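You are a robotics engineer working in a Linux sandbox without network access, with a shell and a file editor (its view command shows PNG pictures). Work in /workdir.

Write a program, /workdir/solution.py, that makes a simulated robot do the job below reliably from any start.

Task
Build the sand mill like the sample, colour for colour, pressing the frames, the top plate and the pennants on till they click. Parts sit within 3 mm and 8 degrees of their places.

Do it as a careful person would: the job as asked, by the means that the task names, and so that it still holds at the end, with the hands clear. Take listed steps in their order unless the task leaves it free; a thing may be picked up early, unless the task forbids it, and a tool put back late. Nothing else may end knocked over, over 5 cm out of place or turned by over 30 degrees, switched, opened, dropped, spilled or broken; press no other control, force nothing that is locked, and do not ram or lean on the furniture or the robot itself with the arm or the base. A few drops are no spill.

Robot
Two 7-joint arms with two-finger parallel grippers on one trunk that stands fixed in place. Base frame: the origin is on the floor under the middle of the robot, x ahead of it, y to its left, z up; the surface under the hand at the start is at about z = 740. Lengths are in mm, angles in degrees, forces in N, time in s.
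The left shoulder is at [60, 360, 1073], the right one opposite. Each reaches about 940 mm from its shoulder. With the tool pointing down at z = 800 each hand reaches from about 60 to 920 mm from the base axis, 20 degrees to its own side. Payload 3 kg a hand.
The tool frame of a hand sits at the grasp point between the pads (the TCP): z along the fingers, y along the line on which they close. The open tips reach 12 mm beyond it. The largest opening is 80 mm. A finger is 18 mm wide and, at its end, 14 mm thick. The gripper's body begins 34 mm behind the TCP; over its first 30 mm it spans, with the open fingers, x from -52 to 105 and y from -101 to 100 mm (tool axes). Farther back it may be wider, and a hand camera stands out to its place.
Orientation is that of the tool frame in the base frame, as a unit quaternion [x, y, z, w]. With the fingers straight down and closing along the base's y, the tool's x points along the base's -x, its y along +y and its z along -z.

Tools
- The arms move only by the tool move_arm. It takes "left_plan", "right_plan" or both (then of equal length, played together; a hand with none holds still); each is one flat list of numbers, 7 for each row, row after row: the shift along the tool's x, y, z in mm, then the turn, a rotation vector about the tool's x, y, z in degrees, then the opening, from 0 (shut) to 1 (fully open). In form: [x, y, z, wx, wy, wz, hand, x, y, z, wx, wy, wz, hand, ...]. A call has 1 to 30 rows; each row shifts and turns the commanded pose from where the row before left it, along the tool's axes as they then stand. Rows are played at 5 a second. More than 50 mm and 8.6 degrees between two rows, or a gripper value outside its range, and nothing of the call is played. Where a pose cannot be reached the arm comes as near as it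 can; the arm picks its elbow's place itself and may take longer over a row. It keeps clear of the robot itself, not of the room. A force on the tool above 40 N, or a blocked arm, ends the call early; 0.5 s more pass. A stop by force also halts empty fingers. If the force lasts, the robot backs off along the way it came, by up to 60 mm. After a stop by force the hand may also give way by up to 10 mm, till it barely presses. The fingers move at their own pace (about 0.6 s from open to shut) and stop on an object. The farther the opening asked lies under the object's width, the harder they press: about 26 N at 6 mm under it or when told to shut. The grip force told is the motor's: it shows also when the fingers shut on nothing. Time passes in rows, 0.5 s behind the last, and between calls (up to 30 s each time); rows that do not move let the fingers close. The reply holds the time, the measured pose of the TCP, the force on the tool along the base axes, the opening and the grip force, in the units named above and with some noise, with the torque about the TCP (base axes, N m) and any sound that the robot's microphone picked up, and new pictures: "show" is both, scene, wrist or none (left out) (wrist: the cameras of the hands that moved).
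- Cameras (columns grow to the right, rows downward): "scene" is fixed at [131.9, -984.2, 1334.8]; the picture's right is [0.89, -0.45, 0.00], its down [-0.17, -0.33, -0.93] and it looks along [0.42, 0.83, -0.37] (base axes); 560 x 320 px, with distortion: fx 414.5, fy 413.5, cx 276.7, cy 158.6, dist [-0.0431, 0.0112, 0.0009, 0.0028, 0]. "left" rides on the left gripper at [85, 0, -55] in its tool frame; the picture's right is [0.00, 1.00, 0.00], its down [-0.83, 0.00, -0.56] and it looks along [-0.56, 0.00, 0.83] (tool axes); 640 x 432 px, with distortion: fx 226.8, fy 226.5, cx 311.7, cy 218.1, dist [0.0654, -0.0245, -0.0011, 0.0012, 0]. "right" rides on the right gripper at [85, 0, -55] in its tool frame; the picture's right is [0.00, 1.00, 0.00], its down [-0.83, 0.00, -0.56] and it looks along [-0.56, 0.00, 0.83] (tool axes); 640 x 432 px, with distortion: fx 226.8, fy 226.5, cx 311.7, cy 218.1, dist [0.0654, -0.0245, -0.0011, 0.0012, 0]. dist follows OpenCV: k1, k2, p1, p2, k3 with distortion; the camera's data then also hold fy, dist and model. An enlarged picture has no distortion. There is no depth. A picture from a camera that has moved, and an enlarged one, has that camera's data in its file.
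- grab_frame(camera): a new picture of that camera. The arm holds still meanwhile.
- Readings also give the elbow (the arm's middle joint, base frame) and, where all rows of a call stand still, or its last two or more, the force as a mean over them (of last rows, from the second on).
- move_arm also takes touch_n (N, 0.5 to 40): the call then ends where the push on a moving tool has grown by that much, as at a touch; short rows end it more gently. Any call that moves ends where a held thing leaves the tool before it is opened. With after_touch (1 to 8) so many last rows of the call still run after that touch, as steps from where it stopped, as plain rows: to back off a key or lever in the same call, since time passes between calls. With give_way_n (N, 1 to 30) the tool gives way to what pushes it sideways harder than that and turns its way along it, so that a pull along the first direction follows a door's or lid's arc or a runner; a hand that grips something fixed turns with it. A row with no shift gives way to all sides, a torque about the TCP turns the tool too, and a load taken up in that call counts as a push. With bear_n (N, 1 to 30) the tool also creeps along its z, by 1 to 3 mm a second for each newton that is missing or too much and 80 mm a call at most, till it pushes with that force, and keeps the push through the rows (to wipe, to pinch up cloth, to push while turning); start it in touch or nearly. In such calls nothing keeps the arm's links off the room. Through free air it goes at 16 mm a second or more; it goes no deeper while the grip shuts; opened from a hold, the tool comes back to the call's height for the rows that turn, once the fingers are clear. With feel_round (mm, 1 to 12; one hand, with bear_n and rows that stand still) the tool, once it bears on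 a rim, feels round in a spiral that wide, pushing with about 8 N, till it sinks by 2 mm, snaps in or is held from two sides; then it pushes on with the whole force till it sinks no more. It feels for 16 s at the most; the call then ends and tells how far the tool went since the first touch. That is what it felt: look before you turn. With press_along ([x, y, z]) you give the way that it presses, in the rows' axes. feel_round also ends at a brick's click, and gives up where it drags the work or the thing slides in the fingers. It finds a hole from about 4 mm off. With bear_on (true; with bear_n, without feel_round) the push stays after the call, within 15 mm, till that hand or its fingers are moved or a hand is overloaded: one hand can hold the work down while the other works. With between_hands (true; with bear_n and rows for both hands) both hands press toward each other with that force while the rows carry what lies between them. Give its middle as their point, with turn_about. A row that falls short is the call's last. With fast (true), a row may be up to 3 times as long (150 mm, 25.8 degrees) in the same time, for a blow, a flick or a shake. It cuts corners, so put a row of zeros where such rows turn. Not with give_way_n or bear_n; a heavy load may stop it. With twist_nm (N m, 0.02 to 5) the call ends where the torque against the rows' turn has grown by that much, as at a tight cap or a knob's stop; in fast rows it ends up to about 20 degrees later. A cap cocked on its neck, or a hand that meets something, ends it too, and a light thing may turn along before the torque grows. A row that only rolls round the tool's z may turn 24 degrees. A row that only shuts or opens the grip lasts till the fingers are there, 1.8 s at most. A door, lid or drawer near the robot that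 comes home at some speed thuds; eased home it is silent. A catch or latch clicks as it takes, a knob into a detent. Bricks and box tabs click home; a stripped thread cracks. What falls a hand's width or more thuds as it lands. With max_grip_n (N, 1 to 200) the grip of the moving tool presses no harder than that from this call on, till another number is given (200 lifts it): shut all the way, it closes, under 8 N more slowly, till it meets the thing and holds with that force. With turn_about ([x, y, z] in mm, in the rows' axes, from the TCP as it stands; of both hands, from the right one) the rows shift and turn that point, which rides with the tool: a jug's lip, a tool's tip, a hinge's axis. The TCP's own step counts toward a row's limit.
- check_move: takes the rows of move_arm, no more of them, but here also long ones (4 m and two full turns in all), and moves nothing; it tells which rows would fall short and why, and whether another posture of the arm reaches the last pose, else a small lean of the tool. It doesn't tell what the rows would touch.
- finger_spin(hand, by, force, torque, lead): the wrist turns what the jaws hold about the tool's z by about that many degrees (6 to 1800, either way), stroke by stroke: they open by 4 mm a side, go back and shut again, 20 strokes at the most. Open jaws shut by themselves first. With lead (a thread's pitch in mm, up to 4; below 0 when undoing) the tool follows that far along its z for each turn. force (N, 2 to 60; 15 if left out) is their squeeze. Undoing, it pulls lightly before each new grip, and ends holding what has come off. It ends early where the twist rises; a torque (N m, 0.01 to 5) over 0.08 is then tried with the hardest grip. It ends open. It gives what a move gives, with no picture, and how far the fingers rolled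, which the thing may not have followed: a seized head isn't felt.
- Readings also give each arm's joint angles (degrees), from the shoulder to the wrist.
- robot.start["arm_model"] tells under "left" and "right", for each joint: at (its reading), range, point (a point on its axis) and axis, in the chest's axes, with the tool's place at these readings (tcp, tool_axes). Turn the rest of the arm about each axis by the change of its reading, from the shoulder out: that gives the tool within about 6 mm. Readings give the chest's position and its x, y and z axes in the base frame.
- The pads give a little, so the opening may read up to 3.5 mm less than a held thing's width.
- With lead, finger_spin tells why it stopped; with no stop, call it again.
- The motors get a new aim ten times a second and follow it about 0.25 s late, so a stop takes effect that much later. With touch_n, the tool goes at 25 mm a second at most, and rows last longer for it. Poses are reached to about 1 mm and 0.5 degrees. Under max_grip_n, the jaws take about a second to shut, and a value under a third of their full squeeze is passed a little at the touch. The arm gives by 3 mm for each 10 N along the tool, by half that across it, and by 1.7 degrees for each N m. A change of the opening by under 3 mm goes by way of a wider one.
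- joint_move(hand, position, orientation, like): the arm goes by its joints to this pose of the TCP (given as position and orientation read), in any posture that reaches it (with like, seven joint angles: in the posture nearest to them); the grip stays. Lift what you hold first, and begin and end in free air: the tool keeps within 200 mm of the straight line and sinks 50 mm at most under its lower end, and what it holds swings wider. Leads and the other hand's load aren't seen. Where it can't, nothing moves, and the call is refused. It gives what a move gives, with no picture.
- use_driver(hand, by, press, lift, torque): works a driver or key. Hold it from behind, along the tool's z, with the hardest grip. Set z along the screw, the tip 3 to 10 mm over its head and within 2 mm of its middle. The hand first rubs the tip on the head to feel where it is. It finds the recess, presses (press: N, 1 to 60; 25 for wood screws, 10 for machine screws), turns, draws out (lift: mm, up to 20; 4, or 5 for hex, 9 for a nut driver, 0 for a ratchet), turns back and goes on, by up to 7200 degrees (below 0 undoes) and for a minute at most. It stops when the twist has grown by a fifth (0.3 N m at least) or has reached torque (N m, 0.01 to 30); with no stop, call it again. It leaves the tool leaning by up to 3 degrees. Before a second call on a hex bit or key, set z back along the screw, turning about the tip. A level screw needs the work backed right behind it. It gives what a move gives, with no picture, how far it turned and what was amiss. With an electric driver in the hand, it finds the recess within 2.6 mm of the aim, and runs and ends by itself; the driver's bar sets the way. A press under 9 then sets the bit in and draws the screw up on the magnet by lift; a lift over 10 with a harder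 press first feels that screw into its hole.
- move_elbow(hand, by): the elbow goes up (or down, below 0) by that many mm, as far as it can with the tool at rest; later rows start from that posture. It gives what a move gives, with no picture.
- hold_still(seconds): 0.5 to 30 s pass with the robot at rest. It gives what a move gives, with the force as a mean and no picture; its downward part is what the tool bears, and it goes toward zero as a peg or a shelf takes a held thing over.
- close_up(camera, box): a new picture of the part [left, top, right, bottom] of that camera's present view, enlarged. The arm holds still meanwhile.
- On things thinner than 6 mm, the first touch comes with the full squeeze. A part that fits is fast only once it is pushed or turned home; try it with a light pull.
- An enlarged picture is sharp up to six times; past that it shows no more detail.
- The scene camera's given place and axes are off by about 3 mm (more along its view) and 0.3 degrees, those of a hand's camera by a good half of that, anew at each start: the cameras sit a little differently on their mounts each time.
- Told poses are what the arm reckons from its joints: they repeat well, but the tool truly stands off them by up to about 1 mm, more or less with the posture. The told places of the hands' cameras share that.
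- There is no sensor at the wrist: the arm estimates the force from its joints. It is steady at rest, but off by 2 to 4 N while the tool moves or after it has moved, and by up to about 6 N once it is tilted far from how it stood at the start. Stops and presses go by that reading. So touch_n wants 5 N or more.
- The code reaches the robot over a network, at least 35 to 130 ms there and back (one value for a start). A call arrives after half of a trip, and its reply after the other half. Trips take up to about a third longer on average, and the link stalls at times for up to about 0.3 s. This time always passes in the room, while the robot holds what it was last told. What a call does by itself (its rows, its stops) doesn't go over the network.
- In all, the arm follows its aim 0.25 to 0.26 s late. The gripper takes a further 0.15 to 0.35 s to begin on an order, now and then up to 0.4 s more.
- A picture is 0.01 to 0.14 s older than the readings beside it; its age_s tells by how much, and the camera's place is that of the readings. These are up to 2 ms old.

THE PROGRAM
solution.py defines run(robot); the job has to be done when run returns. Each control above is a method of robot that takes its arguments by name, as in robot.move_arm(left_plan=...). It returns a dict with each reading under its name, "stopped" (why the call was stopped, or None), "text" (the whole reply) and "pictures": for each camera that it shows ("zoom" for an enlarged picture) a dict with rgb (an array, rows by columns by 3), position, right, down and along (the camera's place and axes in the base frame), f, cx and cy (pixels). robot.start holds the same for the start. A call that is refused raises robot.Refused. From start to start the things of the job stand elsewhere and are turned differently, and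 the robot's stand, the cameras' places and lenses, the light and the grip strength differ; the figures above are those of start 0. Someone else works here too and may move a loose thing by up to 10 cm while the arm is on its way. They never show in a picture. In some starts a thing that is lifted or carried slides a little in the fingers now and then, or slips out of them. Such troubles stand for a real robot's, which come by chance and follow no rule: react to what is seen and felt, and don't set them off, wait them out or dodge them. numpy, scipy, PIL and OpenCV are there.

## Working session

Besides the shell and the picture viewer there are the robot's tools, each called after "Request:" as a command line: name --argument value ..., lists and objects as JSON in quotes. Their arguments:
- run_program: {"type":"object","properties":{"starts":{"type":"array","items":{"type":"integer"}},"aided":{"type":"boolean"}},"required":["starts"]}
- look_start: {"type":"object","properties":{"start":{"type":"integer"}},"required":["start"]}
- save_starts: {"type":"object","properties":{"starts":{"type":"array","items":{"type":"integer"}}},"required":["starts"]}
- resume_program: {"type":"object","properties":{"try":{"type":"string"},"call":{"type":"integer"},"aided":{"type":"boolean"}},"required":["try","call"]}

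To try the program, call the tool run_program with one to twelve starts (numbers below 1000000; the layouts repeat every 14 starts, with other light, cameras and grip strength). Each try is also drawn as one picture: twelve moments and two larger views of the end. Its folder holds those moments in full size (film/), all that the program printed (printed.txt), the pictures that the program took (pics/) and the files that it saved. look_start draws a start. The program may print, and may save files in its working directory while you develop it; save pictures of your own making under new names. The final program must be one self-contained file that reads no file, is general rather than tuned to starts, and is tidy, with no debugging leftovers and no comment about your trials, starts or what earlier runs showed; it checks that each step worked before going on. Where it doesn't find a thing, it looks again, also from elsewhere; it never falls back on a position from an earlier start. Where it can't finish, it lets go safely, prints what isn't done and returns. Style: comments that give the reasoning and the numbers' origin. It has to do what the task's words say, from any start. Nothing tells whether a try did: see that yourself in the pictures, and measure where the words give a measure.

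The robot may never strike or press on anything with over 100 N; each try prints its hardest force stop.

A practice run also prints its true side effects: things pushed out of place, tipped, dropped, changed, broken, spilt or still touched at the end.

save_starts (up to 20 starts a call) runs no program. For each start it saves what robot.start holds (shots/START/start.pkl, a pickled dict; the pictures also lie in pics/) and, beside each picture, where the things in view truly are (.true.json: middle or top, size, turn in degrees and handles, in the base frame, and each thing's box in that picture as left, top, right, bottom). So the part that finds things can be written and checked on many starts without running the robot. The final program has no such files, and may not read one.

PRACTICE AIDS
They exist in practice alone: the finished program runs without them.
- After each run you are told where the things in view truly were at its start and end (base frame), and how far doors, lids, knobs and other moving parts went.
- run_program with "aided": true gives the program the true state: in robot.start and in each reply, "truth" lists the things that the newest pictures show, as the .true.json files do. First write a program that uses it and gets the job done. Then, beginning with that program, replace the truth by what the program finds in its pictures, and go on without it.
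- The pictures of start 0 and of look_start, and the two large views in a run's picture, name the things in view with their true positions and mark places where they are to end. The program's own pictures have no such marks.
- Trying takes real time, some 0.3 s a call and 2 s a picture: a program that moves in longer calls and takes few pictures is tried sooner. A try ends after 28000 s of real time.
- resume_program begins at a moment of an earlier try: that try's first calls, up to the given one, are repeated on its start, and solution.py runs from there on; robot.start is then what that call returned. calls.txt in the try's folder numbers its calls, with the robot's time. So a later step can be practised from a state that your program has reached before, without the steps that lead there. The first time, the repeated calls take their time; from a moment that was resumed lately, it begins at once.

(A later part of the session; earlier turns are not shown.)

View /workdir/runs/043_start208/film.png

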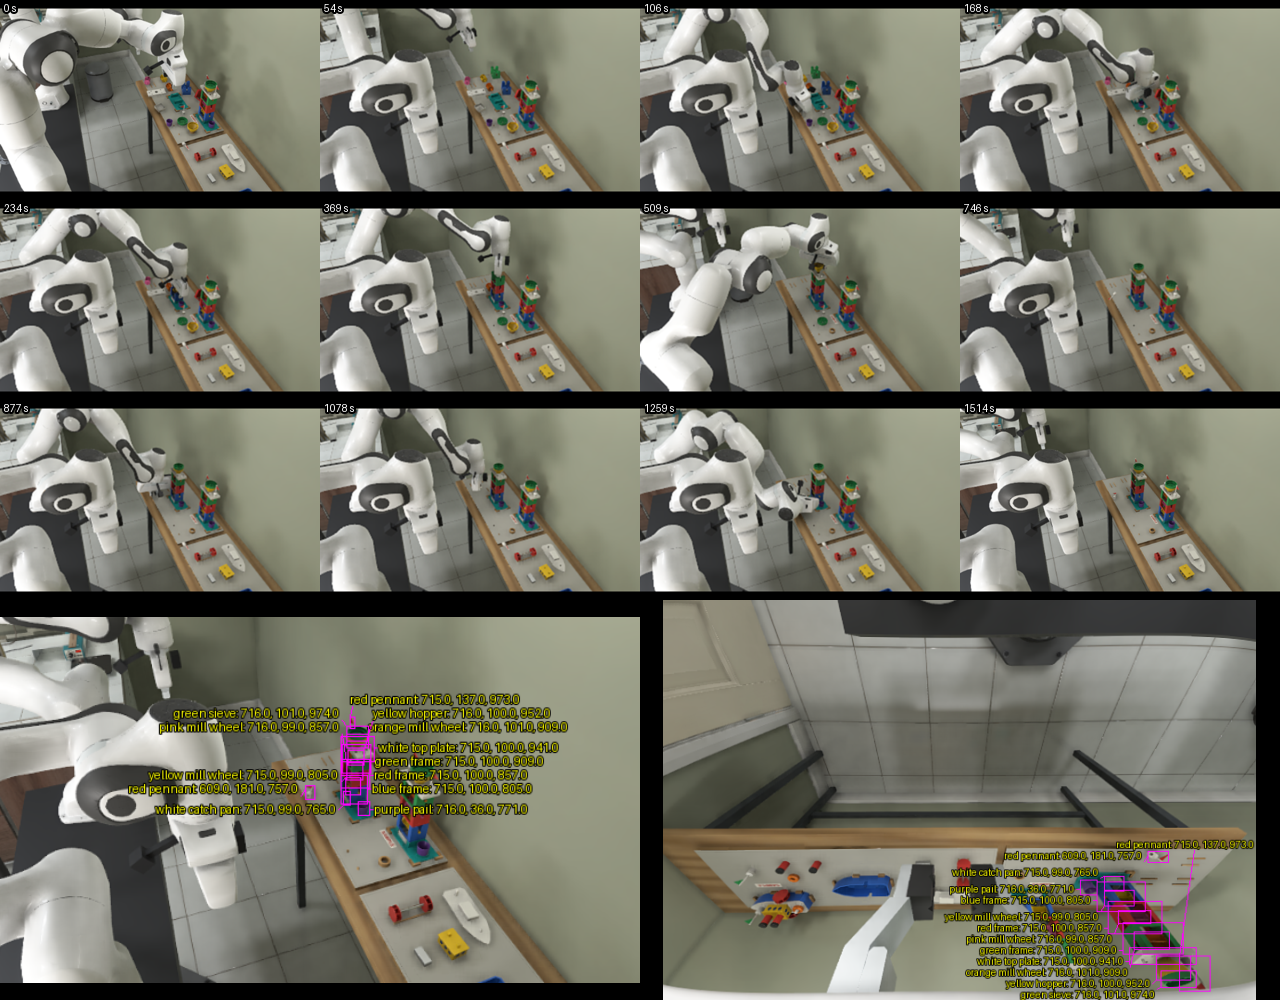

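```bash
cd /workdir && cp solution.py /workdir/solution_043.py && ls runs/043_start208 && ls runs/043_start208/pics | grep png | wc -l && grep -n -i "left the tool" runs/043_start208/calls.txt | head; sed -n '480,640p' runs/043_start208/calls.txt | cut -c1-130
```

```text
calls.txt
film
film.png
pics
printed.txt
solution.py
200
480 605.7 s move_arm
481 605.8 s close_up
482 607.9 s move_arm
483 608.0 s close_up
484 610.1 s move_arm
485 610.2 s close_up
486 610.3 s close_up
487 610.5 s close_up
488 614.4 s check_move
489 617.9 s move_arm
490 618.0 s close_up
491 619.1 s move_arm
492 621.0 s move_arm
493 621.8 s move_arm
494 623.2 s move_arm
495 624.5 s move_arm
496 624.6 s close_up
497 628.9 s move_arm
498 632.1 s move_arm
499 634.1 s move_arm
500 634.1 s close_up
501 636.5 s move_arm
502 637.5 s move_arm
503 639.4 s move_arm
504 640.7 s move_arm
505 640.8 s close_up
506 647.1 s move_arm
507 650.5 s move_arm
508 652.0 s move_arm
509 652.1 s close_up
510 658.8 s move_arm
511 658.9 s close_up
512 660.0 s close_up
513 666.1 s close_up
514 676.7 s move_arm
515 678.3 s move_arm
516 679.2 s move_elbow
517 679.3 s check_move
518 682.8 s move_arm
519 686.0 s move_arm
520 686.1 s close_up
521 687.2 s move_arm
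522 689.3 s move_arm
523 690.0 s move_arm
524 691.2 s move_arm
525 692.6 s move_arm
526 692.7 s close_up
527 696.2 s move_arm
528 697.9 s move_elbow
529 699.3 s move_arm
530 699.4 s close_up
531 701.7 s move_arm
532 702.9 s move_arm
533 704.2 s move_arm
534 705.7 s move_arm
535 705.8 s close_up
536 712.3 s move_arm
537 713.5 s move_arm
538 713.6 s close_up
539 721.5 s move_arm
540 723.1 s move_arm
541 724.1 s move_elbow
542 727.4 s move_arm
543 729.2 s move_arm
544 729.3 s close_up
545 736.3 s close_up
546 746.2 s move_arm
547 747.8 s move_arm
548 748.7 s move_elbow
549 748.9 s check_move
550 752.6 s move_arm
551 753.7 s move_elbow
552 756.9 s move_arm
553 760.2 s move_arm
554 760.3 s close_up
555 762.3 s move_arm
556 764.2 s move_arm
557 765.0 s move_arm
558 766.4 s move_arm
559 767.8 s move_arm
560 767.9 s close_up
561 771.5 s move_arm
562 773.9 s move_elbow
563 775.1 s move_arm
564 775.2 s close_up
565 777.5 s move_arm
566 778.5 s move_arm
567 780.0 s move_arm
568 781.4 s move_arm
569 781.4 s close_up
570 789.9 s move_arm
571 793.1 s move_arm
572 795.5 s move_arm
573 795.5 s close_up
574 805.3 s move_arm
575 806.9 s move_arm
576 807.9 s move_elbow
577 811.4 s move_arm
578 813.2 s move_arm
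579 813.2 s close_up
580 820.0 s close_up
581 828.1 s check_move
582 831.4 s move_arm
583 831.4 s close_up
584 832.6 s move_arm
585 834.5 s move_arm
586 835.2 s move_arm
587 836.6 s move_arm
588 838.0 s move_arm
589 838.1 s close_up
590 841.4 s move_arm
591 842.9 s move_elbow
592 844.1 s move_arm
593 844.2 s close_up
594 846.8 s move_arm
595 848.0 s move_arm
596 849.4 s move_arm
597 850.8 s move_arm
598 851.0 s close_up
599 857.4 s check_move
600 861.0 s move_arm
601 864.2 s move_arm
602 867.0 s move_arm
603 867.0 s close_up
604 868.3 s move_arm
605 870.2 s move_arm
606 871.0 s move_arm
607 872.4 s move_arm
608 873.7 s move_arm
609 875.1 s move_arm
610 876.5 s move_arm
611 877.9 s move_arm
612 878.0 s close_up
613 882.8 s move_arm
614 886.0 s move_arm
615 889.2 s move_arm
616 891.4 s move_arm
617 891.4 s close_up
618 895.3 s move_arm
619 896.5 s move_arm
620 897.9 s move_arm
621 899.3 s move_arm
622 899.4 s close_up
623 915.1 s move_arm
624 918.2 s move_arm
625 919.5 s move_elbow
626 919.6 s check_move
627 923.3 s move_arm
628 926.1 s move_arm
629 927.0 s move_elbow
630 927.1 s close_up
631 929.4 s hold_still
632 930.6 s move_arm
633 933.5 s move_arm
634 934.6 s move_elbow
635 934.6 s close_up
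636 938.1 s move_arm
637 939.2 s move_arm
638 942.2 s move_arm
639 942.2 s close_up
640 945.7 s move_arm
```

```bash
cd /workdir && cat src/g_bench.py
```

```text
# ----------------------------------------------------------------------------------------------
# Knowing where everything is
# ----------------------------------------------------------------------------------------------

BOARD_LEVEL = 740 - TABLE_Z                          # in the base frame: the board lies on the table
# Places to look from: position of the TCP, yaw and lean.  The first three show the whole board,
# the others look round and over the mill.
LOOKOUTS = [((-190, -108, 285), 90, 8), ((0, -115, 285), 90, 10), ((190, -108, 285), 90, 8),
            ((-170, 20, 230), 40, 10), ((60, -90, 300), 100, 15), ((-60, -150, 200), 90, 0),
            ((230, -130, 200), 90, 0), ((-230, -130, 200), 90, 0)]
BEFORE_MILL = ((-5, -130, 290), 90, 30)
NOT_FOUND = 'it was not found'


class Part:
    def __init__(self, kind, colours, base=None, seat=(0, 0, 0)):
        self.kind, self.colours = kind, tuple(colours.split())
        self.base, self.seat = base, shift(seat)     # the part that it goes on, and where on it
        self.pose = None                             # None while it is unknown or in a hand
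        self.home, self.last_seen = None, np.zeros(3)            # where it was seen first and last
        self.done = False                            # whether it is in its seat,
        self.pressed = False                         # and has clicked there if it is of a kind that does
        self.shifts = 0                              # how often it has been set aside
        self.troubles = collections.Counter()

    def __str__(self):
        return f'{self.colours[-1]} {self.kind.name}'

    @property
    def finished(self):
        return self.done and (self.pressed or not self.kind.clicks)

    @property
    def given_up(self):
        return max(self.troubles.values(), default=0) >= 4 or sum(self.troubles.values()) + self.shifts >= 16

    @property
    def thing(self):
        return self.kind.shape, self.pose

    @property
    def looks(self):
        return self.kind.shape, self.colours, self.pose

    @property
    def design(self):
        """Its place on a foot that stands at the origin."""
        return self.base.design @ self.seat if self.base else pose()

    @property
    def place(self):
        return (self.base.pose if self.base.done else self.base.place) @ self.seat


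def mill_parts():
    """The foot, then the parts in an order in which each can still be lowered into its place."""
    foot = base = Part(FOOT, 'teal')
    parts = [foot, Part(PAN, 'white', foot, (TOWER_X, 0, 4.4)), Part(PAIL, 'purple', foot, (RING_X, 0, 4.4))]
    seat = (TOWER_X, 0, FOOT_TOP)
    for frame_colour, wheel_colour in (('blue', 'yellow'), ('red', 'pink'), ('green', 'orange')):
        base, seat = Part(FRAME, frame_colour, base, seat), (0, 0, FRAME_HEIGHT)
        parts += [base, Part(WHEEL, wheel_colour, base, (0, 0, AXLE_Z))]
    plate = Part(PLATE, 'white', base, seat)
    hopper = Part(HOPPER, 'yellow', plate, (0, 0, 1))
    return (parts + [plate, hopper, Part(SIEVE, 'green', hopper, (0, 0, 33.2))]
            + [Part(PENNANT, 'white red', plate, (44 * a, 0, 10)) for a in (1, -1)])


class Bench:
    """The two arms and what is known of the things before them.  One arm works at a time."""

    def __init__(self, robot):
        self.arms = [Arm(robot, side, shift(0, 0, BOARD_LEVEL)) for side in ('left', 'right')]
        self.arm = None
        self.foot, *self.parts = mill_parts()
        self.sample = [(p.kind.shape, shift(SAMPLE_AT) @ p.design) for p in (self.foot, *self.parts)]
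        self.load = None                             # the part in the hand, and its pose in the tool frame
        self.held = None

    def things(self, *but):
        return FIXTURES + self.sample + [p.thing for p in (self.foot, *self.parts)
                                         if p.pose is not None and p not in but]

    def loose(self):
        return [p for p in self.parts if not p.done and p.pose is not None]

    def top(self):
        """The highest part so far on the tower's axis."""
        return [p for p in (self.foot, *self.parts) if p.done and p.kind not in (PAN, PAIL, WHEEL, PENNANT)][-1]

    def travel(self, goal):
        """Takes the empty hand to the goal, or a loaded one to a safe height over it."""
        arm, relief, load = self.arm, Relief(self.things()), ()
        if self.load:
            load = room_for(self.load.kind, self.held)
            goal = relief.above(goal, load)
        route = relief.route(arm, arm.tool, goal, arm.opening, load)
        if arm.flipped and (route is None or arm.short_at(route) is not None):
            if route:
                arm.play(between(arm.aim, route[0], 20, 8))
            arm.unwind()
            route = relief.route(arm, arm.tool, goal, arm.opening, load)
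        if route is None:
            raise Trouble('no free way')
        arm.follow(route, 30 if self.load else 45)

    def use(self, arm):
        if self.arm not in (None, arm):
            self.travel(self.arm.rest)
        self.arm = arm

    def find_foot(self):
        """Sets the work frame on the bare foot; the sample's foot is too built over to pass for it."""
        for arm in self.arms:
            arm.calibrate()
        for yaw in (None, 0, 35, -35):
            finds = [(0, None)]
            for arm in self.arms:
                if yaw is not None:
                    arm.go(hand_pose(arm.rest[:3, 3], yaw, 15))
                wide = arm.look(apply(arm.tool @ CAMERA, [(-200, -200, 100), (200, 200, 100)]))
                for spot in spots(wide, 'teal', [])[:3]:
                    view = arm.look_at(FOOT.shape, shift(spot - FOOT.shape.centre), 45)
                    finds.append(recognise(view, FOOT, self.foot.colours, spot, [], [(0,)], 60))
            score, found = max(finds, key=first)
            if score > LIKELY:
                self.centre_on(found)
                self.foot.done = True
                for arm in self.arms:
                    arm.go(arm.rest)
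                    arm.balance()
                return
        raise Trouble('the foot of the mill was not found')

    def centre_on(self, foot):
        for arm in self.arms:
            arm.work = arm.work @ shift(*foot[:2, 3], 0) @ turn(Z, heading(foot[:3, 0]))
            arm.aim = arm.tool
        self.foot.pose = pose()

    def go_to_lookout(self, lookout):
        position, yaw, lean = lookout
        for back in (0, 30, 60, 90):
            T = hand_pose(position - back * Y, yaw, lean + back / 10)
            cost, arm = min(((arm.posture(T[None])[0][0] + (arm is not self.arm), arm)
                             for arm in self.arms), key=first)
            if cost < 3.5:
                break
        self.use(arm)
        arm.opening = WIDEST
        self.travel(T)

    def strip(self, x):
        """A picture of the table's whole depth, round this x."""
        return self.arm.look([(x + 130 * a, y, z) for a in SIDES for y, z in ((-180, -12), (180, 60))])

    def survey(self):
        """Measures the foot once more from nearer by, reads the sample and finds the loose parts."""
        self.go_to_lookout(LOOKOUTS[1])
        view = self.arm.look_at(FOOT.shape, pose(), 15)
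        score, found = recognise(view, FOOT, self.foot.colours, FOOT.shape.centre, [], [(0,)], 15)
        if score > LIKELY:
            self.centre_on(found)
        for k in (1, 0, 2) if self.arm is self.arms[0] else (1, 2, 0):
            x = LOOKOUTS[k][0][0]
            self.go_to_lookout(LOOKOUTS[k])
            if k == 2:
                self.read_sample()
            self.scan(x)

    def read_sample(self):
        """Gives the frames and the wheels their order by the colours seen on the sample."""
        view = self.arm.look(np.add(SAMPLE_AT, [(-80, -40, 0), (80, 40, PLATE_Z), (80, -40, PLATE_Z)]))
        for kind in (FRAME, WHEEL):
            parts = [p for p in self.parts if p.kind is kind]
            looks = [(p.colours, p.pose, p.home, p.last_seen) for p in parts]
            shown = np.zeros((3, 3))
            for level, part in enumerate(parts):
                points = apply(shift(SAMPLE_AT) @ part.design, kind.shape.points[::3])
                pixels = view.project(points[view.in_sight(points, self.sample)])
                if len(pixels):
                    shown[level] = [sample(view.tint(look[0]), pixels[None]).mean() for look in looks]
            order = max(itertools.permutations(range(3)), key=lambda o: shown[range(3), o].sum())
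            for part, k in zip(parts, order):
                part.colours, part.pose, part.home, part.last_seen = looks[k]

    def identify(self, view, parts, near, reach):
        """Which of these parts is near this point?  Toppled poses are tried only if others fail."""
        best = (0, None, None)
        for groups in (UPRIGHT, TOPPLED):
            if best[0] < SURE:
                for part in {p.kind: p for p in parts[::-1]}.values():
                    found = recognise(view, part.kind, part.colours, near, self.things(part), groups, reach)
                    best = max(best, (*found, part), key=first)
        return best

    def credible(self, view, part, T):
        """A white part is easily fancied on the grey board.  A dull one counts only once a search has failed."""
        shape, others = part.kind.shape, self.things(part)
        return 'white' not in part.colours or shows_all_round(view, shape, part.colours, T, others) and (
            part.kind is PENNANT or part.troubles[NOT_FOUND] or outshines(view, shape, T, others))

    def try_spot(self, view, parts, spot):
        """Takes the pose of whichever of these parts a close look shows to be at the spot."""
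        score, T, part = self.identify(view, parts, spot, 35)
        if score < 0.2:
            return
        close = self.arm.look_at(part.kind.shape, T, 14)
        score, T, part = self.identify(close, parts if score < SURE else [part], apply(T, part.kind.shape.centre), 12)
        if score < LIKELY or apply(T, part.kind.shape.centre)[1] < TABLE[0, 1]:
            return
        known = any(p.kind is part.kind and p.pose is not None and close_to(p.kind, p.pose, T, 10, 181)
                    for p in self.parts)
        if not known and self.credible(close, part, T):
            part.pose, part.last_seen = T, T[:3, 3]
            part.home = T[:2, 3] if part.home is None else part.home

    def scan(self, x):
        """On a strip of the table, forgets the parts that have gone and looks for all missing ones."""
        view = self.strip(x)
        for part in self.loose():
            if abs(part.pose[0, 3] - x) < 120:
                score = support(view, *part.looks, self.things(part))
                if score is not None and score < LIKELY:
                    self.measure(part)
        for colour in [*PLASTICS, 'white']:
            tried = []
            while len(tried) < 5:
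                missing = [p for p in self.parts if p.pose is None and colour in p.colours]
                fresh = [s for s in (spots(view, colour, self.things()) if missing else [])
                         if on_table(s) and abs(s[0] - x) < 150 and all(norm(s - t) > 25 for t in tried)]
                if not fresh:
                    break
                tried.append(fresh[0])
                self.try_spot(view, missing, fresh[0])

    def look_on_mill(self, part):
        top = self.top()
        spot = np.array([TOWER_X, 0, apply(top.pose, top.kind.shape.hull)[:, 2].max() + 10])
        self.go_to_lookout((spot + (0, -50, 80), 90, 10))
        self.try_spot(self.arm.look_at(FRAME.shape, shift(spot - FRAME.shape.centre), 40), [part], spot)

    def look_from(self, lookout):
        with contextlib.suppress(Trouble):
            self.go_to_lookout(lookout)
            self.scan(lookout[0][0] + 200 * np.cos(np.radians(lookout[1])))

    def look_round(self, part):
        """Looks over the whole board again, first where this part was; others may have moved, too."""
        for lookout in sorted(LOOKOUTS[:3], key=lambda l: abs(l[0][0] - part.last_seen[0])):
            self.look_from(lookout)

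    def search(self, part):
        """Looks for a part that the look round the board has not shown: on the mill, then from elsewhere."""
        with contextlib.suppress(Trouble):
            self.look_on_mill(part)
        for lookout in LOOKOUTS[3:] + LOOKOUTS[:3]:
            if part.pose is None:
                self.look_from(lookout)
        if part.pose is None:
            raise Trouble(NOT_FOUND)

    def measure(self, part):
        """Takes a loose part's pose afresh from close by; forgets it if the part is not there."""
        kind, others = part.kind, self.things(part)
        view = self.arm.look_at(*part.thing, 10)
        score, T = settle(view, kind, part.colours, refine(view, kind, part.colours, part.pose, others), others)
        if close_to(kind, part.pose, part.place, 5, 30):         # on its seat, its height is known
            P = fit_seated(view, kind, part.colours, part.pose, others)
            score, T = max((score, T), (likeness(view, kind, part.colours, P, others), P), key=first)
        if score < SURE:
            near = apply(part.pose, kind.shape.centre)
            score, T = max((score, T), self.identify(view, [part], near, 15)[:2], key=first)
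        there = score > LIKELY and (close_to(kind, T, part.pose, 7, 15) or self.credible(view, part, T))
        part.pose = T if there else None

    def measure_held(self):
        """Takes the pose of the part in the hand, and says whether it could be made out.

        It may have swung between the pads or slid down as far as they are long, but cannot have
        turned its gripped faces far from them.  The distance of a thin pennant is hard to see, so
        there a pose near the known one is favoured.
        """
        kind, colours, tool, others = self.load.kind, self.load.colours, self.arm.tool, self.things()
        guess = tool @ self.held

        def rated(T, favour=0.0):
            if kind is not PENNANT:
                favour -= ramp(angle((inv(tool) @ alike(kind, T, guess))[1, :3], self.held[1, :3]), 20, 50)
            return favour + (support(view, kind.shape, colours, T, others) or 0), T

        view = self.arm.look_at(kind.shape, guess, 6)
        options = [rated(refine(view, kind, colours, guess, others, (5, 5, 5, 5, 5, 5))),
                   rated(refine(view, kind, colours, guess, others, UNMOVED), 0.12 * (kind is PENNANT))]
        if likeness(view, kind, colours, options[0][1], others) < SURE and mostly_seen(view, kind.shape, guess, others):
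            swings = [(tool @ turn(Y, a) @ turn(Z, b) @ self.held)[:3, :3]
                      for a in range(-48, 49, 6) for b in (-10, 0, 10)]
            for slid in (0, 12, 24):
                guesses = sweep(view, kind.shape, colours, apply(guess, kind.shape.centre) - slid * Z, swings, 18)
                options += [rated(with_flag(view, T, guess, others) if kind is PENNANT else T, -0.05)
                            for T in best_fits(view, kind.shape, colours, guesses[:6], others)[:1]]
        score, T = max(options, key=first)
        if score <= LIKELY:
            return False
        centre, known = (apply(P, kind.shape.centre) for P in (T, guess))
        if norm(centre - known) < 2:                 # so small a change in its distance is mostly noise
            ray = unit(centre - view.eye)
            T = shift(0.75 * ((known - centre) @ ray) * ray) @ T
        self.held = inv(tool) @ T
        return True

    def measure_base(self, base):
        """Takes the pose of the part of the mill that is to be built on, and says whether it could.

        From elsewhere it may have looked 3 mm off, so the fit begins at several places.
        """
        shape, colours, known = base.looks
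        others = self.things(base) + [(self.load.kind.shape, self.arm.tool @ self.held)]
        view = self.arm.look_at(shape, known, 6)
        guesses = [known] + [shift(2.5 * side * axis) @ known for axis in (X, Y) for side in SIDES]
        T = best_fits(view, shape, colours, guesses, others, (5, 5, 0.5, 0.05, 0.05, 3), (3, 2.5, 2, 1.2, 0.8, 0.6))[0]
        seen = (support(view, shape, colours, T, others) or 0) > LIKELY
        if seen:
            base.pose = levelled(base.kind, T)
        return seen
```

```bash
cd /workdir && cat src/h_job.py
```

```text
# ----------------------------------------------------------------------------------------------
# Building
# ----------------------------------------------------------------------------------------------

Move = collections.namedtuple('Move', 'cost arm pick put held width slide seats')
# Where to try a part round its seat, in steps of the least play.  Along the camera's view, x, errors are larger.
SEAT_OFFSETS = sorted(1.2 * np.mgrid[-3:4, -2:3, :1].reshape(3, -1).T, key=lambda v: norm(v * (0.7, 1, 1)))[:15]
EASY = 8                             # the cost of a pose with a lean of some 50 degrees and tight margins


def by_rim(kind, width):
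    """Whether a grip of this width has one finger inside the part."""
    return width < 10 and kind in (PAN, PAIL, HOPPER, SIEVE)


def least_cost(kind, all_picks):
    return min((cost + grasps_of(kind).dislikes).min() for _, cost, _ in all_picks)


def hover_over(tool, relief, width, shape, T):
    """A pose clear of the part in pose T, from which the fingers slide straight on to their places:
    from above, or along their own length where the part overhangs them."""
    closing, points = tool[:3, 1], apply(inv(tool) @ T, shape.points)
    rise = unit(Z - closing * closing[2])
    if any(touched(points - h * rise @ tool[:3, :3], width + 2 * TIGHT_PLAY, 0) for h in range(12, 50, 4)):
        rise = -tool[:3, 2]
    height = np.clip(relief.depth(tool[None], finger_points(0, width), 3)[0], 35, 80)
    return shift(min(height / rise[2], 80) * rise) @ tool


def free_spots(relief, radius, near, shun):
    """A few places on the board, well apart, with the most room for a part of this radius and for fingers."""
    grid = np.mgrid[tuple(slice(low + 15, high - 15, 6) for low, high in BOARD.T)].reshape(2, -1).T
    room = cv2.distanceTransform(np.uint8(relief.tops < 1), cv2.DIST_L2, 5)[relief.cell(grid)]
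    inset = np.abs(grid[:, None] - BOARD).min(axis=(1, 2))
    merit = (np.minimum(room - radius, 35) + 2 * np.minimum(np.minimum(room, inset) - radius, 0)
             - 0.03 * norm(grid - near[:2]) - 0.2 * np.maximum(grid[:, 1] + 30, 0))
    for point in shun:
        merit -= np.maximum(170 - norm(grid - point[:2]), 0)
    chosen = []
    for k in np.argsort(-merit):
        if len(chosen) < 4 and merit[k] > merit.max() - 60 and all(norm(grid[k] - c) > 70 for c in chosen):
            chosen.append(grid[k])
    return chosen


def resting_poses(kind, spots, tilt):
    """The part, tilted by this angle and turned every way, touching the board at each spot."""
    tips = [turn(Y, tilt)]
    if tilt % 180 and kind.axis is None:
        tips = [turn(axis, s * tilt) for axis in (X, Y) for s in SIDES[len(kind.likes) - 1:]]
    yaws = [0] if kind.axis is Z and not tilt % 180 else range(0, 360 if tilt else 360 // len(kind.likes), 30)
    poses = []
    for spot, yaw, tip in itertools.product(spots, yaws, tips):
        T = turn(Z, yaw) @ tip @ shift(-kind.shape.centre)
        poses.append(shift(*spot, -apply(T, kind.shape.hull)[:, 2].min()) @ T)
    return poses


class Builder(Bench):
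    """Chooses and makes the moves that build the mill."""

    def __init__(self, robot):
        super().__init__(robot)
        self.failed = []                             # poses of the tool in which a move went wrong

    # Choosing a move

    def doubt(self, tools):
        """A cost on poses like those that went wrong: small after one time, which may have been chance."""
        return 4 * sum((norm((tools - T)[..., :3, 3]) < 12) & (np.abs(tools - T)[..., :3, :3].max(axis=(-2, -1)) < 0.3)
                       for T in self.failed) ** 2

    def picks_of(self, part, relief, way=Grasps.picks):
        return [way(grasps_of(part.kind), relief, arm, part.kind, part.pose) for arm in self.arms]

    def pick_cost(self, part, relief):
        return least_cost(part.kind, self.picks_of(part, relief))

    def moves_to(self, part, all_picks, relief, goals, later, seats):
        """Ways to take the part to one of the goals; `later` is the cost still to come after each."""
        moves, grasps = [], grasps_of(part.kind)
        dislikes = grasps.dislikes + seats * np.where(grasps.dislikes < MAKESHIFT, grasps.dislikes, 40)
        for arm, (picks, pick_cost, slides) in zip(self.arms, all_picks):
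            pick_cost = pick_cost + dislikes + 0.7 * (arm is not self.arm) + self.doubt(picks)
            useful = cheapest(pick_cost.min(axis=0) + grasps.tilt_costs(part.kind, goals), 400 if seats else 40)
            if not useful:
                continue
            puts, put_cost = grasps.only(useful).costs(relief, arm, part.kind, goals)
            put_cost += np.reshape(later, (-1, 1, 1)) + self.doubt(puts)
            puts, put_cost = puts.reshape(-1, len(useful), 4, 4), put_cost.reshape(-1, len(useful))
            for n, k in enumerate(useful):
                for i, j in itertools.product(cheapest(pick_cost[:, k], 5), cheapest(put_cost[:, n], 5)):
                    cost = pick_cost[i, k] + put_cost[j, n] + norm(turn_between(picks[i, k], puts[j, n])) / 300
                    moves.append(Move(cost, arm, picks[i, k], puts[j, n], inv(grasps.tools[k]), grasps.widths[k],
                                      slides[i, k], seats))
        return moves

    def onward_costs(self, kind, relief, poses, goals):
        """For each pose that a part might be in, the cost of the best move from there to a goal."""
        best, grasps = np.full(len(poses), np.inf), grasps_of(kind)
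        grasps = grasps.only(cheapest(grasps.tilt_costs(kind, poses) + grasps.tilt_costs(kind, goals)
                                      + grasps.dislikes, 300 if len(goals) == 1 else 60) or [0])
        for arm in self.arms:
            cost = grasps.costs(relief, arm, kind, goals)[1].min(axis=(0, 1)) + 2 * grasps.dislikes
            useful = cheapest(cost + grasps.tilt_costs(kind, poses), 30)
            if useful:
                picks = grasps.only(useful).costs(relief, arm, kind, poses)[1]
                best = np.minimum(best, (picks + cost[useful]).min(axis=(1, 2)))
        return best

    def relief_for(self, part, seated=(), gone=()):
        """What stands in the way of handling the part, once other parts are on the mill or gone."""
        things = {p: (p.kind.shape, p.place) for p in seated}
        if part.base.done:
            things[part.base] = part.base.thing
        return Relief(self.things(part, *things, *gone) + [things[p] for p in things if p is not part.base],
                      [things[p] for p in things if p is part.base])

    def ahead_of(self, part):
        return [p for p in self.parts[:self.parts.index(part)] if not p.done]

    def ways_to_rest(self, part, spots):
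        """Sets of poses in which to leave a part at the spots, each pose with the cost still to come.

        Upright is best.  The hand can tip a part by little more than a right angle, so one that lies
        upside down is first laid on its side, or, failing even that, just taken to where there is room.
        """
        kind, relief = part.kind, self.relief_for(part, self.ahead_of(part))
        upright = resting_poses(kind, spots, 0)
        later = np.minimum(self.onward_costs(kind, relief, upright, [part.place]), 30)
        yield upright, later + 5
        askew = resting_poses(kind, spots, 12)       # from each of these it tips to an upright pose
        yield askew, np.array([later[[close_to(kind, T, U, 20, 14) for U in upright]].min() + 18 for T in askew])
        better = upright
        for tilt, *others in filter(None, (kind.sides, kind.sides and (180, 168))):
            poses = resting_poses(kind, spots, tilt)
            later = np.minimum.reduce([self.onward_costs(kind, relief, poses, [part.place]),
                                       self.onward_costs(kind, relief, poses, better) + 8, [60] * len(poses)])
            yield poses + [raised(T, 5) for T in poses], np.r_[later + 6, later + 11]
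            for other in others:
                tipping = resting_poses(kind, spots, other)
                yield tipping, np.repeat(later + 11, len(tipping) // len(poses))
            better = poses

    def places_aside(self, part, near, shun=()):
        """Those ways to rest in which the part is wholly on the board and clear of other things."""
        shape, relief = part.kind.shape, Relief(self.things(part))
        spots = free_spots(relief, shape.radius, near, shun)
        if part.home is not None and not shun and (part.pose is None or norm(part.pose[:2, 3] - part.home) > 40):
            spots.append(part.home)
        for poses, later in self.ways_to_rest(part, spots):
            poses = np.array(poses)
            clear = ((relief.depth(poses, shape.points[::5], 1) < 1)
                     & [floor_z(apply(T, shape.hull)).min() == 0 for T in poses])
            if clear.any():
                yield poses[clear], later[clear]

    def move_aside(self, part, rivals=(), shun=()):
        """The best move to a free spot, or one of the rival moves if that is better."""
        relief, moves = Relief(self.things(part)), list(rivals)
        for way in (Grasps.picks, Grasps.skewed_picks):
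            picks = self.picks_of(part, relief, way)
            fair = least_cost(part.kind, picks) + 2 * EASY
            for goals, later in self.places_aside(part, part.pose[:3, 3], shun) if fair < np.inf else ():
                moves += self.moves_to(part, picks, relief, goals, later, False)
                move = self.first_possible(part, [m for m in moves if m.cost < fair])
                if move:
                    return move
                moves = [m for m in moves if m.cost >= fair]
            move, moves = self.first_possible(part, moves), []
            if move:
                return move
        return None

    def soon_shut_in(self, part):
        """Loose parts that will never again be in easy reach once this part is on the tower."""
        for other in self.loose():
            ahead = self.ahead_of(other)
            if part in ahead and other.shifts < 2 and norm(other.pose[:2, 3] - (TOWER_X, 0)) < 220:
                later = np.inf
                for count in range(len(ahead), ahead.index(part), -1):
                    if later > EASY and (count == len(ahead) or ahead[count].kind.clicks):
                        later = min(later, self.pick_cost(other, self.relief_for(other, ahead[:count])))
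                if later > EASY and self.pick_cost(other, Relief(self.things(*self.loose()))) + 3 < later:
                    yield other

    def in_the_way(self, part, seats):
        """Loose parts whose going would make this one much easier to handle; the most telling first."""
        places = [part.pose, part.place][:1 + seats]
        near = [p for p in self.loose() if p is not part and min(norm((p.pose - T)[:2, 3]) for T in places) < 200]

        def cost_without(*others):
            relief = self.relief_for(part, gone=others)
            return (min(80, self.pick_cost(part, relief))
                    + (seats and min(80, self.onward_costs(part.kind, relief, [part.place], [part.place])[0])))

        now = cost_without()
        least = cost_without(*near) if now > EASY else now
        if least > now - EASY:
            return []
        for other in sorted(near, key=lambda p: -norm((p.pose - part.pose)[:2, 3])):
            if cost_without(*set(near) - {other}) < least + (now - least) / 4:
                near.remove(other)
        return near

    def clearing_move(self, part, seats):
        for other in self.in_the_way(part, seats):
            move = other.shifts < 2 and self.move_aside(other, shun=[part.pose[:3, 3], other.pose[:3, 3]])
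            if move:
                return other, move
        return None

    def next_move(self, part):
        """The move that best serves to get this part on the mill, and the part that is to make it."""
        for other in self.soon_shut_in(part) if part.kind.clicks else ():
            mover, move = self.clearing_move(other, False) or (other, self.move_aside(other))
            if move:
                return mover, move
        relief = self.relief_for(part)
        moves = self.moves_to(part, self.picks_of(part, relief), relief, [part.place], [0], True)
        mover, move = part, self.first_possible(part, [m for m in moves if m.cost < 10 + 10 * part.shifts])
        if not move:
            mover, move = self.clearing_move(part, True) or (part, None)
        if not move and np.isfinite(self.onward_costs(part.kind, relief, [part.place], [part.place])[0]):
            move = self.move_aside(part, moves)
        if not move:
            raise Trouble('no grasp is within reach')
        return mover, move

    def first_possible(self, part, moves):
        """The cheapest move that has free ways and that the robot says it can make."""
        relief, without, refused = Relief(self.things()), Relief(self.things(part)), []

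        def was_refused(arm, T):
            return any(arm is other and norm(T[:3, 3] - P[:3, 3]) < 12 and norm(turn_between(T, P)) < 12
                       for other, P in refused)

        for move in sorted(moves, key=first):
            arm = move.arm
            if len(refused) > 25:
                break
            if was_refused(arm, move.pick) or was_refused(arm, move.put):
                continue
            self.use(arm)
            span = move.width + 2 * abs(move.slide)
            hover = hover_over(move.pick, relief, span, *part.thing)
            away = hover_over(move.put, relief, move.width, part.kind.shape, move.put @ move.held)
            load = room_for(part.kind, move.held)
            close_by = np.array(between(move.pick, hover, 15, 8) + between(move.put, away, 15, 8))
            if without.depth(close_by, arm.body, 0, PLATE_Z - 6).max() > 0:
                continue
            there = relief.route(arm, arm.tool, hover, span + 2 * ROOMY_PLAY)
            onward = there and without.route(arm, hover, without.above(move.put, load), move.width, load)
            if not onward:
                refused.append((arm, move.put if there else move.pick))
                continue
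            short = arm.short_at(there + [move.pick] + onward + [move.put])
            if short is None:
                return move
            refused.append((arm, move.put if short > len(there) else move.pick))
        return None

    # Carrying it out

    def holding(self):
        return self.load is not None and self.arm.gap > 0.5

    def pick_up(self, part, move):
        arm, kind, planned = self.arm, part.kind, part.pose
        relief, grasp = Relief(self.things(part)), inv(planned) @ move.pick
        span = move.width + 2 * abs(move.slide)
        play = TIGHT_PLAY if by_rim(kind, move.width) else relief.play(move.pick, span)
        arm.opening = min(WIDEST, span + 2 * play)
        lift = (hover_over(move.pick, Relief(self.things()), span, *part.thing) - move.pick)[:3, 3]
        self.travel(shift(lift) @ move.pick)
        self.measure(part)
        if part.pose is None or not close_to(kind, part.pose, planned, 7, 7):
            raise Trouble('it has moved')
        tool = alike(kind, part.pose, planned) @ grasp
        tips = apply(tool, finger_points(move.width, arm.opening))
        tool = raised(tool, np.clip((floor_z(tips) + 0.8 - tips[:, 2]).max(), 0, 3))
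        arm.go(shift(lift) @ tool)
        arm.go(shift(0.1 * lift) @ tool, step=10, touch_n=10)
        arm.go(tool)
        short = (inv(arm.tool) @ tool)[:3, 3] * (1, 0, 1)        # sideways, the fingers will centre the part
        self.load, self.held, part.pose = part, shift(short) @ move.held, None
        for gap in (*np.arange(span - 8, move.width, -12), 0):
            arm.open_to(gap)
        if not self.holding() or abs(arm.gap - move.width) > 4:
            self.let_go(lift)
            raise Trouble('the fingers missed it')
        arm.go(raised(tool, 10), shift(lift) @ tool, step=12)        # first off any peg that it stands on
        self.measure_held()

    def let_go(self, lift=None):
        """Opens the fingers and draws them away; the part is taken to stay where it is."""
        arm, part, width = self.arm, self.load, self.arm.gap
        play = 2.5 if by_rim(part.kind, width) or not self.holding() else Relief(self.things()).play(arm.tool, width)
        part.pose, self.load = arm.tool @ self.held, None
        part.last_seen = part.pose[:3, 3]
        arm.open_to(width + 2 * play)
        arm.go(shift(lift) @ arm.tool if lift is not None
               else hover_over(arm.tool, Relief(self.things()), width, *part.thing), step=15)

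    def times_heard(self, sound):
        return sum(arm.heard.count(sound) for arm in self.arms)

    def joints_open(self):
        """How many of the joints that were pressed are open now, by the sounds of their shutting and opening."""
        return sum(p.pressed for p in self.parts) - self.times_heard('snap') + self.times_heard('pop')

    def feel_down(self, kind, target):
        """Takes the held part down into its seat, but not so far that it clicks; says whether it got in."""
        arm, inside = self.arm, kind.inside
        arm.go(raised(target, kind.entry + 7), step=15, touch_n=10)
        while True:
            aside, above = (arm.tool - target)[:2, 3], (arm.tool - target)[2, 3]
            if arm.lag > (1.3 if above < inside else 2) or above < (inside if kind.clicks else -4):
                return above < inside
            # The arm stops up to 1 mm beside its aim; that is made up for as long as the part has play.
            free = (1, 1) if above > kind.entry + 1 else (kind is WHEEL, 0)
            arm.nudge(*(-0.7 * aside * free), -np.clip(above / 6, 1 if kind.clicks else 1.2, 2.5))

    def lower(self, part, target):
        """Says whether the part got into its seat.  One that slides down in the fingers on the way
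        seems to stop short, and may even click home; if it were lifted then, the mill would come too."""
        snaps = self.times_heard('snap')
        try:
            inside = self.feel_down(part.kind, target)
            self.arm.go(self.arm.tool)               # eases off the push
        except Touch:
            if self.times_heard('snap') == snaps or not part.kind.clicks:
                raise
            inside = True
        part.pressed = part.kind.clicks and self.times_heard('snap') > snaps
        return inside or part.pressed

    def seat(self, part, move):
        """A part that catches on a rim is lifted and tried a little aside; dragging it would pop joints."""
        arm, kind, target = self.arm, part.kind, move.put
        for offset in SEAT_OFFSETS:
            self.travel(target)
            if not self.measure_held():
                raise Trouble('it cannot be made out in the fingers')
            base_seen = self.measure_base(part.base)
            place = alike(kind, part.place, move.put @ self.held)
            target = place @ inv(self.held)
            if kind is WHEEL:                        # share the room between the walls with the fingers
                tips = apply(target, finger_points(arm.gap)) - place[:3, 3]
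                along = [-DISC_X, DISC_X, *tips[tips[:, 2] < FRAME_HEIGHT - AXLE_Z] @ place[:3, 0]]
                target = shift(-np.clip((min(along) + max(along)) / 2, -1.7, 1.7) * place[:3, 0]) @ target
            hand = np.vstack([arm.body, finger_points(arm.gap + 1)])
            if self.relief_for(part).depth(raised(target, 3)[None], hand, 0)[0] > 0 and (
                    norm(turn_between(target, move.put)) > 5 or norm((target - move.put)[:3, 3]) > 5):
                raise Trouble('it has slipped too far in the fingers')
            if self.lower(part, shift(apply(turn(Z, heading(target[:3, 0])), offset)) @ target):
                part.done = True
                self.let_go()
                part.pose = part.place if kind.axis is None else place
                # The seats leave under 3 mm of play, and let nothing but a pennant turn by much.
                return self.check(part, 4, 5 if kind is PENNANT else 7)
            arm.go(raised(target, kind.entry + 15), step=10)
            if not base_seen:
                raise Trouble(f'the {part.base} under it cannot be made out')
        raise Trouble('it would not go into its seat')

    def check(self, part, distance, degrees):
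        """Looks whether a part sits in its place within these bounds."""
        kind, others = part.kind, self.things(part)
        view = self.arm.look_at(*part.thing, 10)
        T = fit_seated(view, kind, part.colours, part.pose, others)
        score = support(view, kind.shape, part.colours, T, others)
        if score is not None and not (score > LIKELY and close_to(kind, T, part.place, distance, degrees)):
            part.done, part.pose = False, T if score > LIKELY else None
            raise Trouble('it does not sit right')

    def reach(self, options):
        """Takes an empty hand to the cheapest of these (cost, arm, pose, opening) that it can get to."""
        relief = Relief(self.things())
        for _, arm, tool, opening in (options[k] for k in cheapest([o[0] for o in options], 30)):
            self.use(arm)
            route = relief.route(arm, arm.tool, tool, opening)
            if route and arm.short_at(route) is None:
                arm.opening = opening
                arm.follow(route)
                return tool
        raise Trouble('it is out of reach for pressing')

    def bear_down(self, centred):
        """Creeps down till something clicks; says whether it did.

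        A click takes about 4 N.  The push ends at 12 N, or at 7.5 N where it levers on the joints below.
        """
        snaps, lowest = self.times_heard('snap'), self.arm.tool[2, 3] - 9
        while self.arm.lag < (6 if centred else 3.7) and self.arm.tool[2, 3] > lowest:
            self.arm.nudge(0, 0, -0.7)
            if self.times_heard('snap') > snaps:
                return True
        return False

    def press(self, part):
        """Presses on a part with the fingertips.  Were it gripped, its jump at the click could jerk the
        joints below open."""
        presses, relief, options = presses_of(part.kind), self.relief_for(part), []
        for arm in self.arms:
            tools, cost = (a[0] for a in presses.costs(relief, arm, part.kind, [part.pose]))
            options += [(cost[i, k] + presses.dislikes[k] + norm(turn_between(arm.tool, tools[i, k])) / 100
                         + (arm is not self.arm), arm, raised(tools[i, k], 30), presses.widths[k])
                        for i, k in np.ndindex(cost.shape)]
        hover = self.reach(options)
        self.arm.go(raised(hover, -20), step=15, touch_n=10)
        self.arm.go(raised(hover, -25))
        part.pressed |= self.bear_down(part.kind is not PENNANT) or self.joints_open() < 0
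        self.arm.go(hover, step=15)

    def press_from_front(self, part):
        """Presses on a part that is built over: a frame gripped by its walls, the plate on its ends."""
        relief, options = Relief(self.things()), []
        points = [(0, -25, 28)] if part.kind is PLATE else [(0, -22, 15), (0, -22, 41)]
        for arm, point, side, lean in itertools.product(self.arms, points, SIDES, (60, 71)):
            tool = part.pose @ hand_pose(point, 90 * side, lean * side)
            if relief.depth(tool[None], arm.body, 0)[0] < 0:
                before = shift(0, -45, 0) @ tool
                options.append((relief.costs(arm, before[None], 70)[0], arm, before, WIDEST))
        before = self.reach(options)
        arm, tool = self.arm, shift(0, 45, 0) @ before
        arm.go(tool, step=10, touch_n=10)
        if part.kind is FRAME:
            arm.open_to(0)
        self.bear_down(False)
        arm.go(arm.tool)
        arm.open_to(WIDEST)
        arm.go(tool, before, step=10)

    def shut_joints(self):
        """A joint that has popped open clicks again only under a push on its own part, so all are tried."""
        for part in self.parts:
            if part.pressed and self.joints_open() > 0:
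                self.attempt(part, self.press if part is self.top() or part.kind is PENNANT
                             else self.press_from_front)

    def set_down(self, part, put, held):
        self.travel(put)
        self.measure_held()
        tool = put @ held @ inv(alike(part.kind, self.held, held))
        hand = np.vstack([self.arm.body, finger_points(self.arm.gap + 2 * TIGHT_PLAY)])
        relief = Relief(self.things())
        if relief.depth(tool[None], hand, 0)[0] > 8:  # it has slipped, and the hand cannot make up for that
            tool = put
        points = np.vstack([hand, apply(self.held, part.kind.shape.hull)])
        tool = raised(tool, min(40, relief.depth(tool[None], points, 0)[0] + 0.5))
        with contextlib.suppress(Touch):             # on a free spot, that is the board
            self.arm.go(raised(tool, 6), step=15, touch_n=10)
            self.arm.go(tool, step=3)
        self.let_go()
        part.shifts += 1
        self.measure(part)

    def carry_out(self, part, move):
        self.failed.append(move.pick)                # till it has worked
        self.pick_up(part, move)
        self.failed[-1] = move.put
        if move.seats:
            self.seat(part, move)
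        else:
            self.set_down(part, move.put, move.held)
        self.failed.pop()

    def recover(self):
        """Lifts the hand clear and empties it, on a free spot if it still holds something."""
        arm, part, relief = self.arm, self.load, Relief(self.things())
        arm.wait(1)
        arm.play([T for T in (raised(arm.tool, height) for height in (10, 20, 30))
                  if relief.depth(T[None], arm.body, 0, PLATE_Z - 6)[0] < 10] or [arm.tool])
        if self.holding():
            grasp = Grasps([(inv(self.held), arm.gap, 0)])
            for goals, later in self.places_aside(part, arm.tool[:3, 3]):
                puts, cost = grasp.costs(relief, arm, part.kind, goals)
                for k in cheapest((cost + later[:, None, None]).ravel(), 3):
                    if self.holding():
                        with contextlib.suppress(Trouble):
                            return self.set_down(part, puts.reshape(-1, 4, 4)[k], self.held)
        if self.load:
            part.last_seen, self.load = arm.tool[:3, 3], None
            arm.open_to(arm.gap + 10)

    # The whole job

    def attempt(self, part, step):
        """Does one step with a part; if it goes wrong, leaves the hand empty and clear."""
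        try:
            step(part)
            return True
        except Trouble as trouble:
            print(f'{part}: {trouble}')
            part.troubles[str(trouble)] += 1
            with contextlib.suppress(Trouble):
                self.recover()
            return False

    def advance(self, part):
        if part.pose is None:
            self.search(part)
        if not part.done and close_to(part.kind, part.pose, part.place, 2.5, 5):   # it has fallen into place
            part.done, part.pose = True, part.place if part.kind.axis is None else part.pose
        if not part.done:
            self.carry_out(*self.next_move(part))
        elif not part.finished:
            self.press(part)
            if not part.pressed:
                raise Trouble('it did not click')

    def inspect(self):
        """Looks whether the parts that lie open on the mill have stayed there.  Says whether all have."""
        built_on = [p.base for p in self.parts if p.done and p.kind.clicks]
        lying = [p for p in self.parts
                 if p.done and not p.pressed and not (p.kind in (PAN, WHEEL) and p.base in built_on)]
        with contextlib.suppress(Trouble):
            self.go_to_lookout(BEFORE_MILL)
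            for part in lying:
                with contextlib.suppress(Trouble):
                    self.check(part, 6, 12)          # from so far off, only a knock shows
        return all(p.done for p in lying)

    def next_part(self):
        return next((p for p in self.parts if p.base.done and not p.finished and not p.given_up), None)

    def build(self):
        self.find_foot()
        self.survey()
        for part in self.parts:
            if part.pose is None:
                self.attempt(part, self.search)
        pops = 0
        for _ in range(150):
            part = self.next_part()
            if part is None and self.inspect():
                break
            if part and not self.attempt(part, self.advance):
                self.look_round(part)
                self.inspect()
            while pops < min(20, self.times_heard('pop')):
                pops = self.times_heard('pop')
                self.shut_joints()
        self.use(None)

    def left_undone(self):
        return ([f'the {p} is not {"pressed home" if p.done else "in its place"}' for p in self.parts if not p.finished]
                + ['a joint of the tower has popped open'] * (self.joints_open() > 0))


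def run(robot):
    builder = Builder(robot)
    try:
        builder.build()
    except (Trouble, robot.Refused) as trouble:
        print('Stopped:', trouble)
        if builder.arm:
            with contextlib.suppress(Trouble, robot.Refused):
                builder.recover()
    undone = builder.left_undone()
    print('Not done: ' + '; '.join(undone) if undone else 'The sand mill is built.')
```

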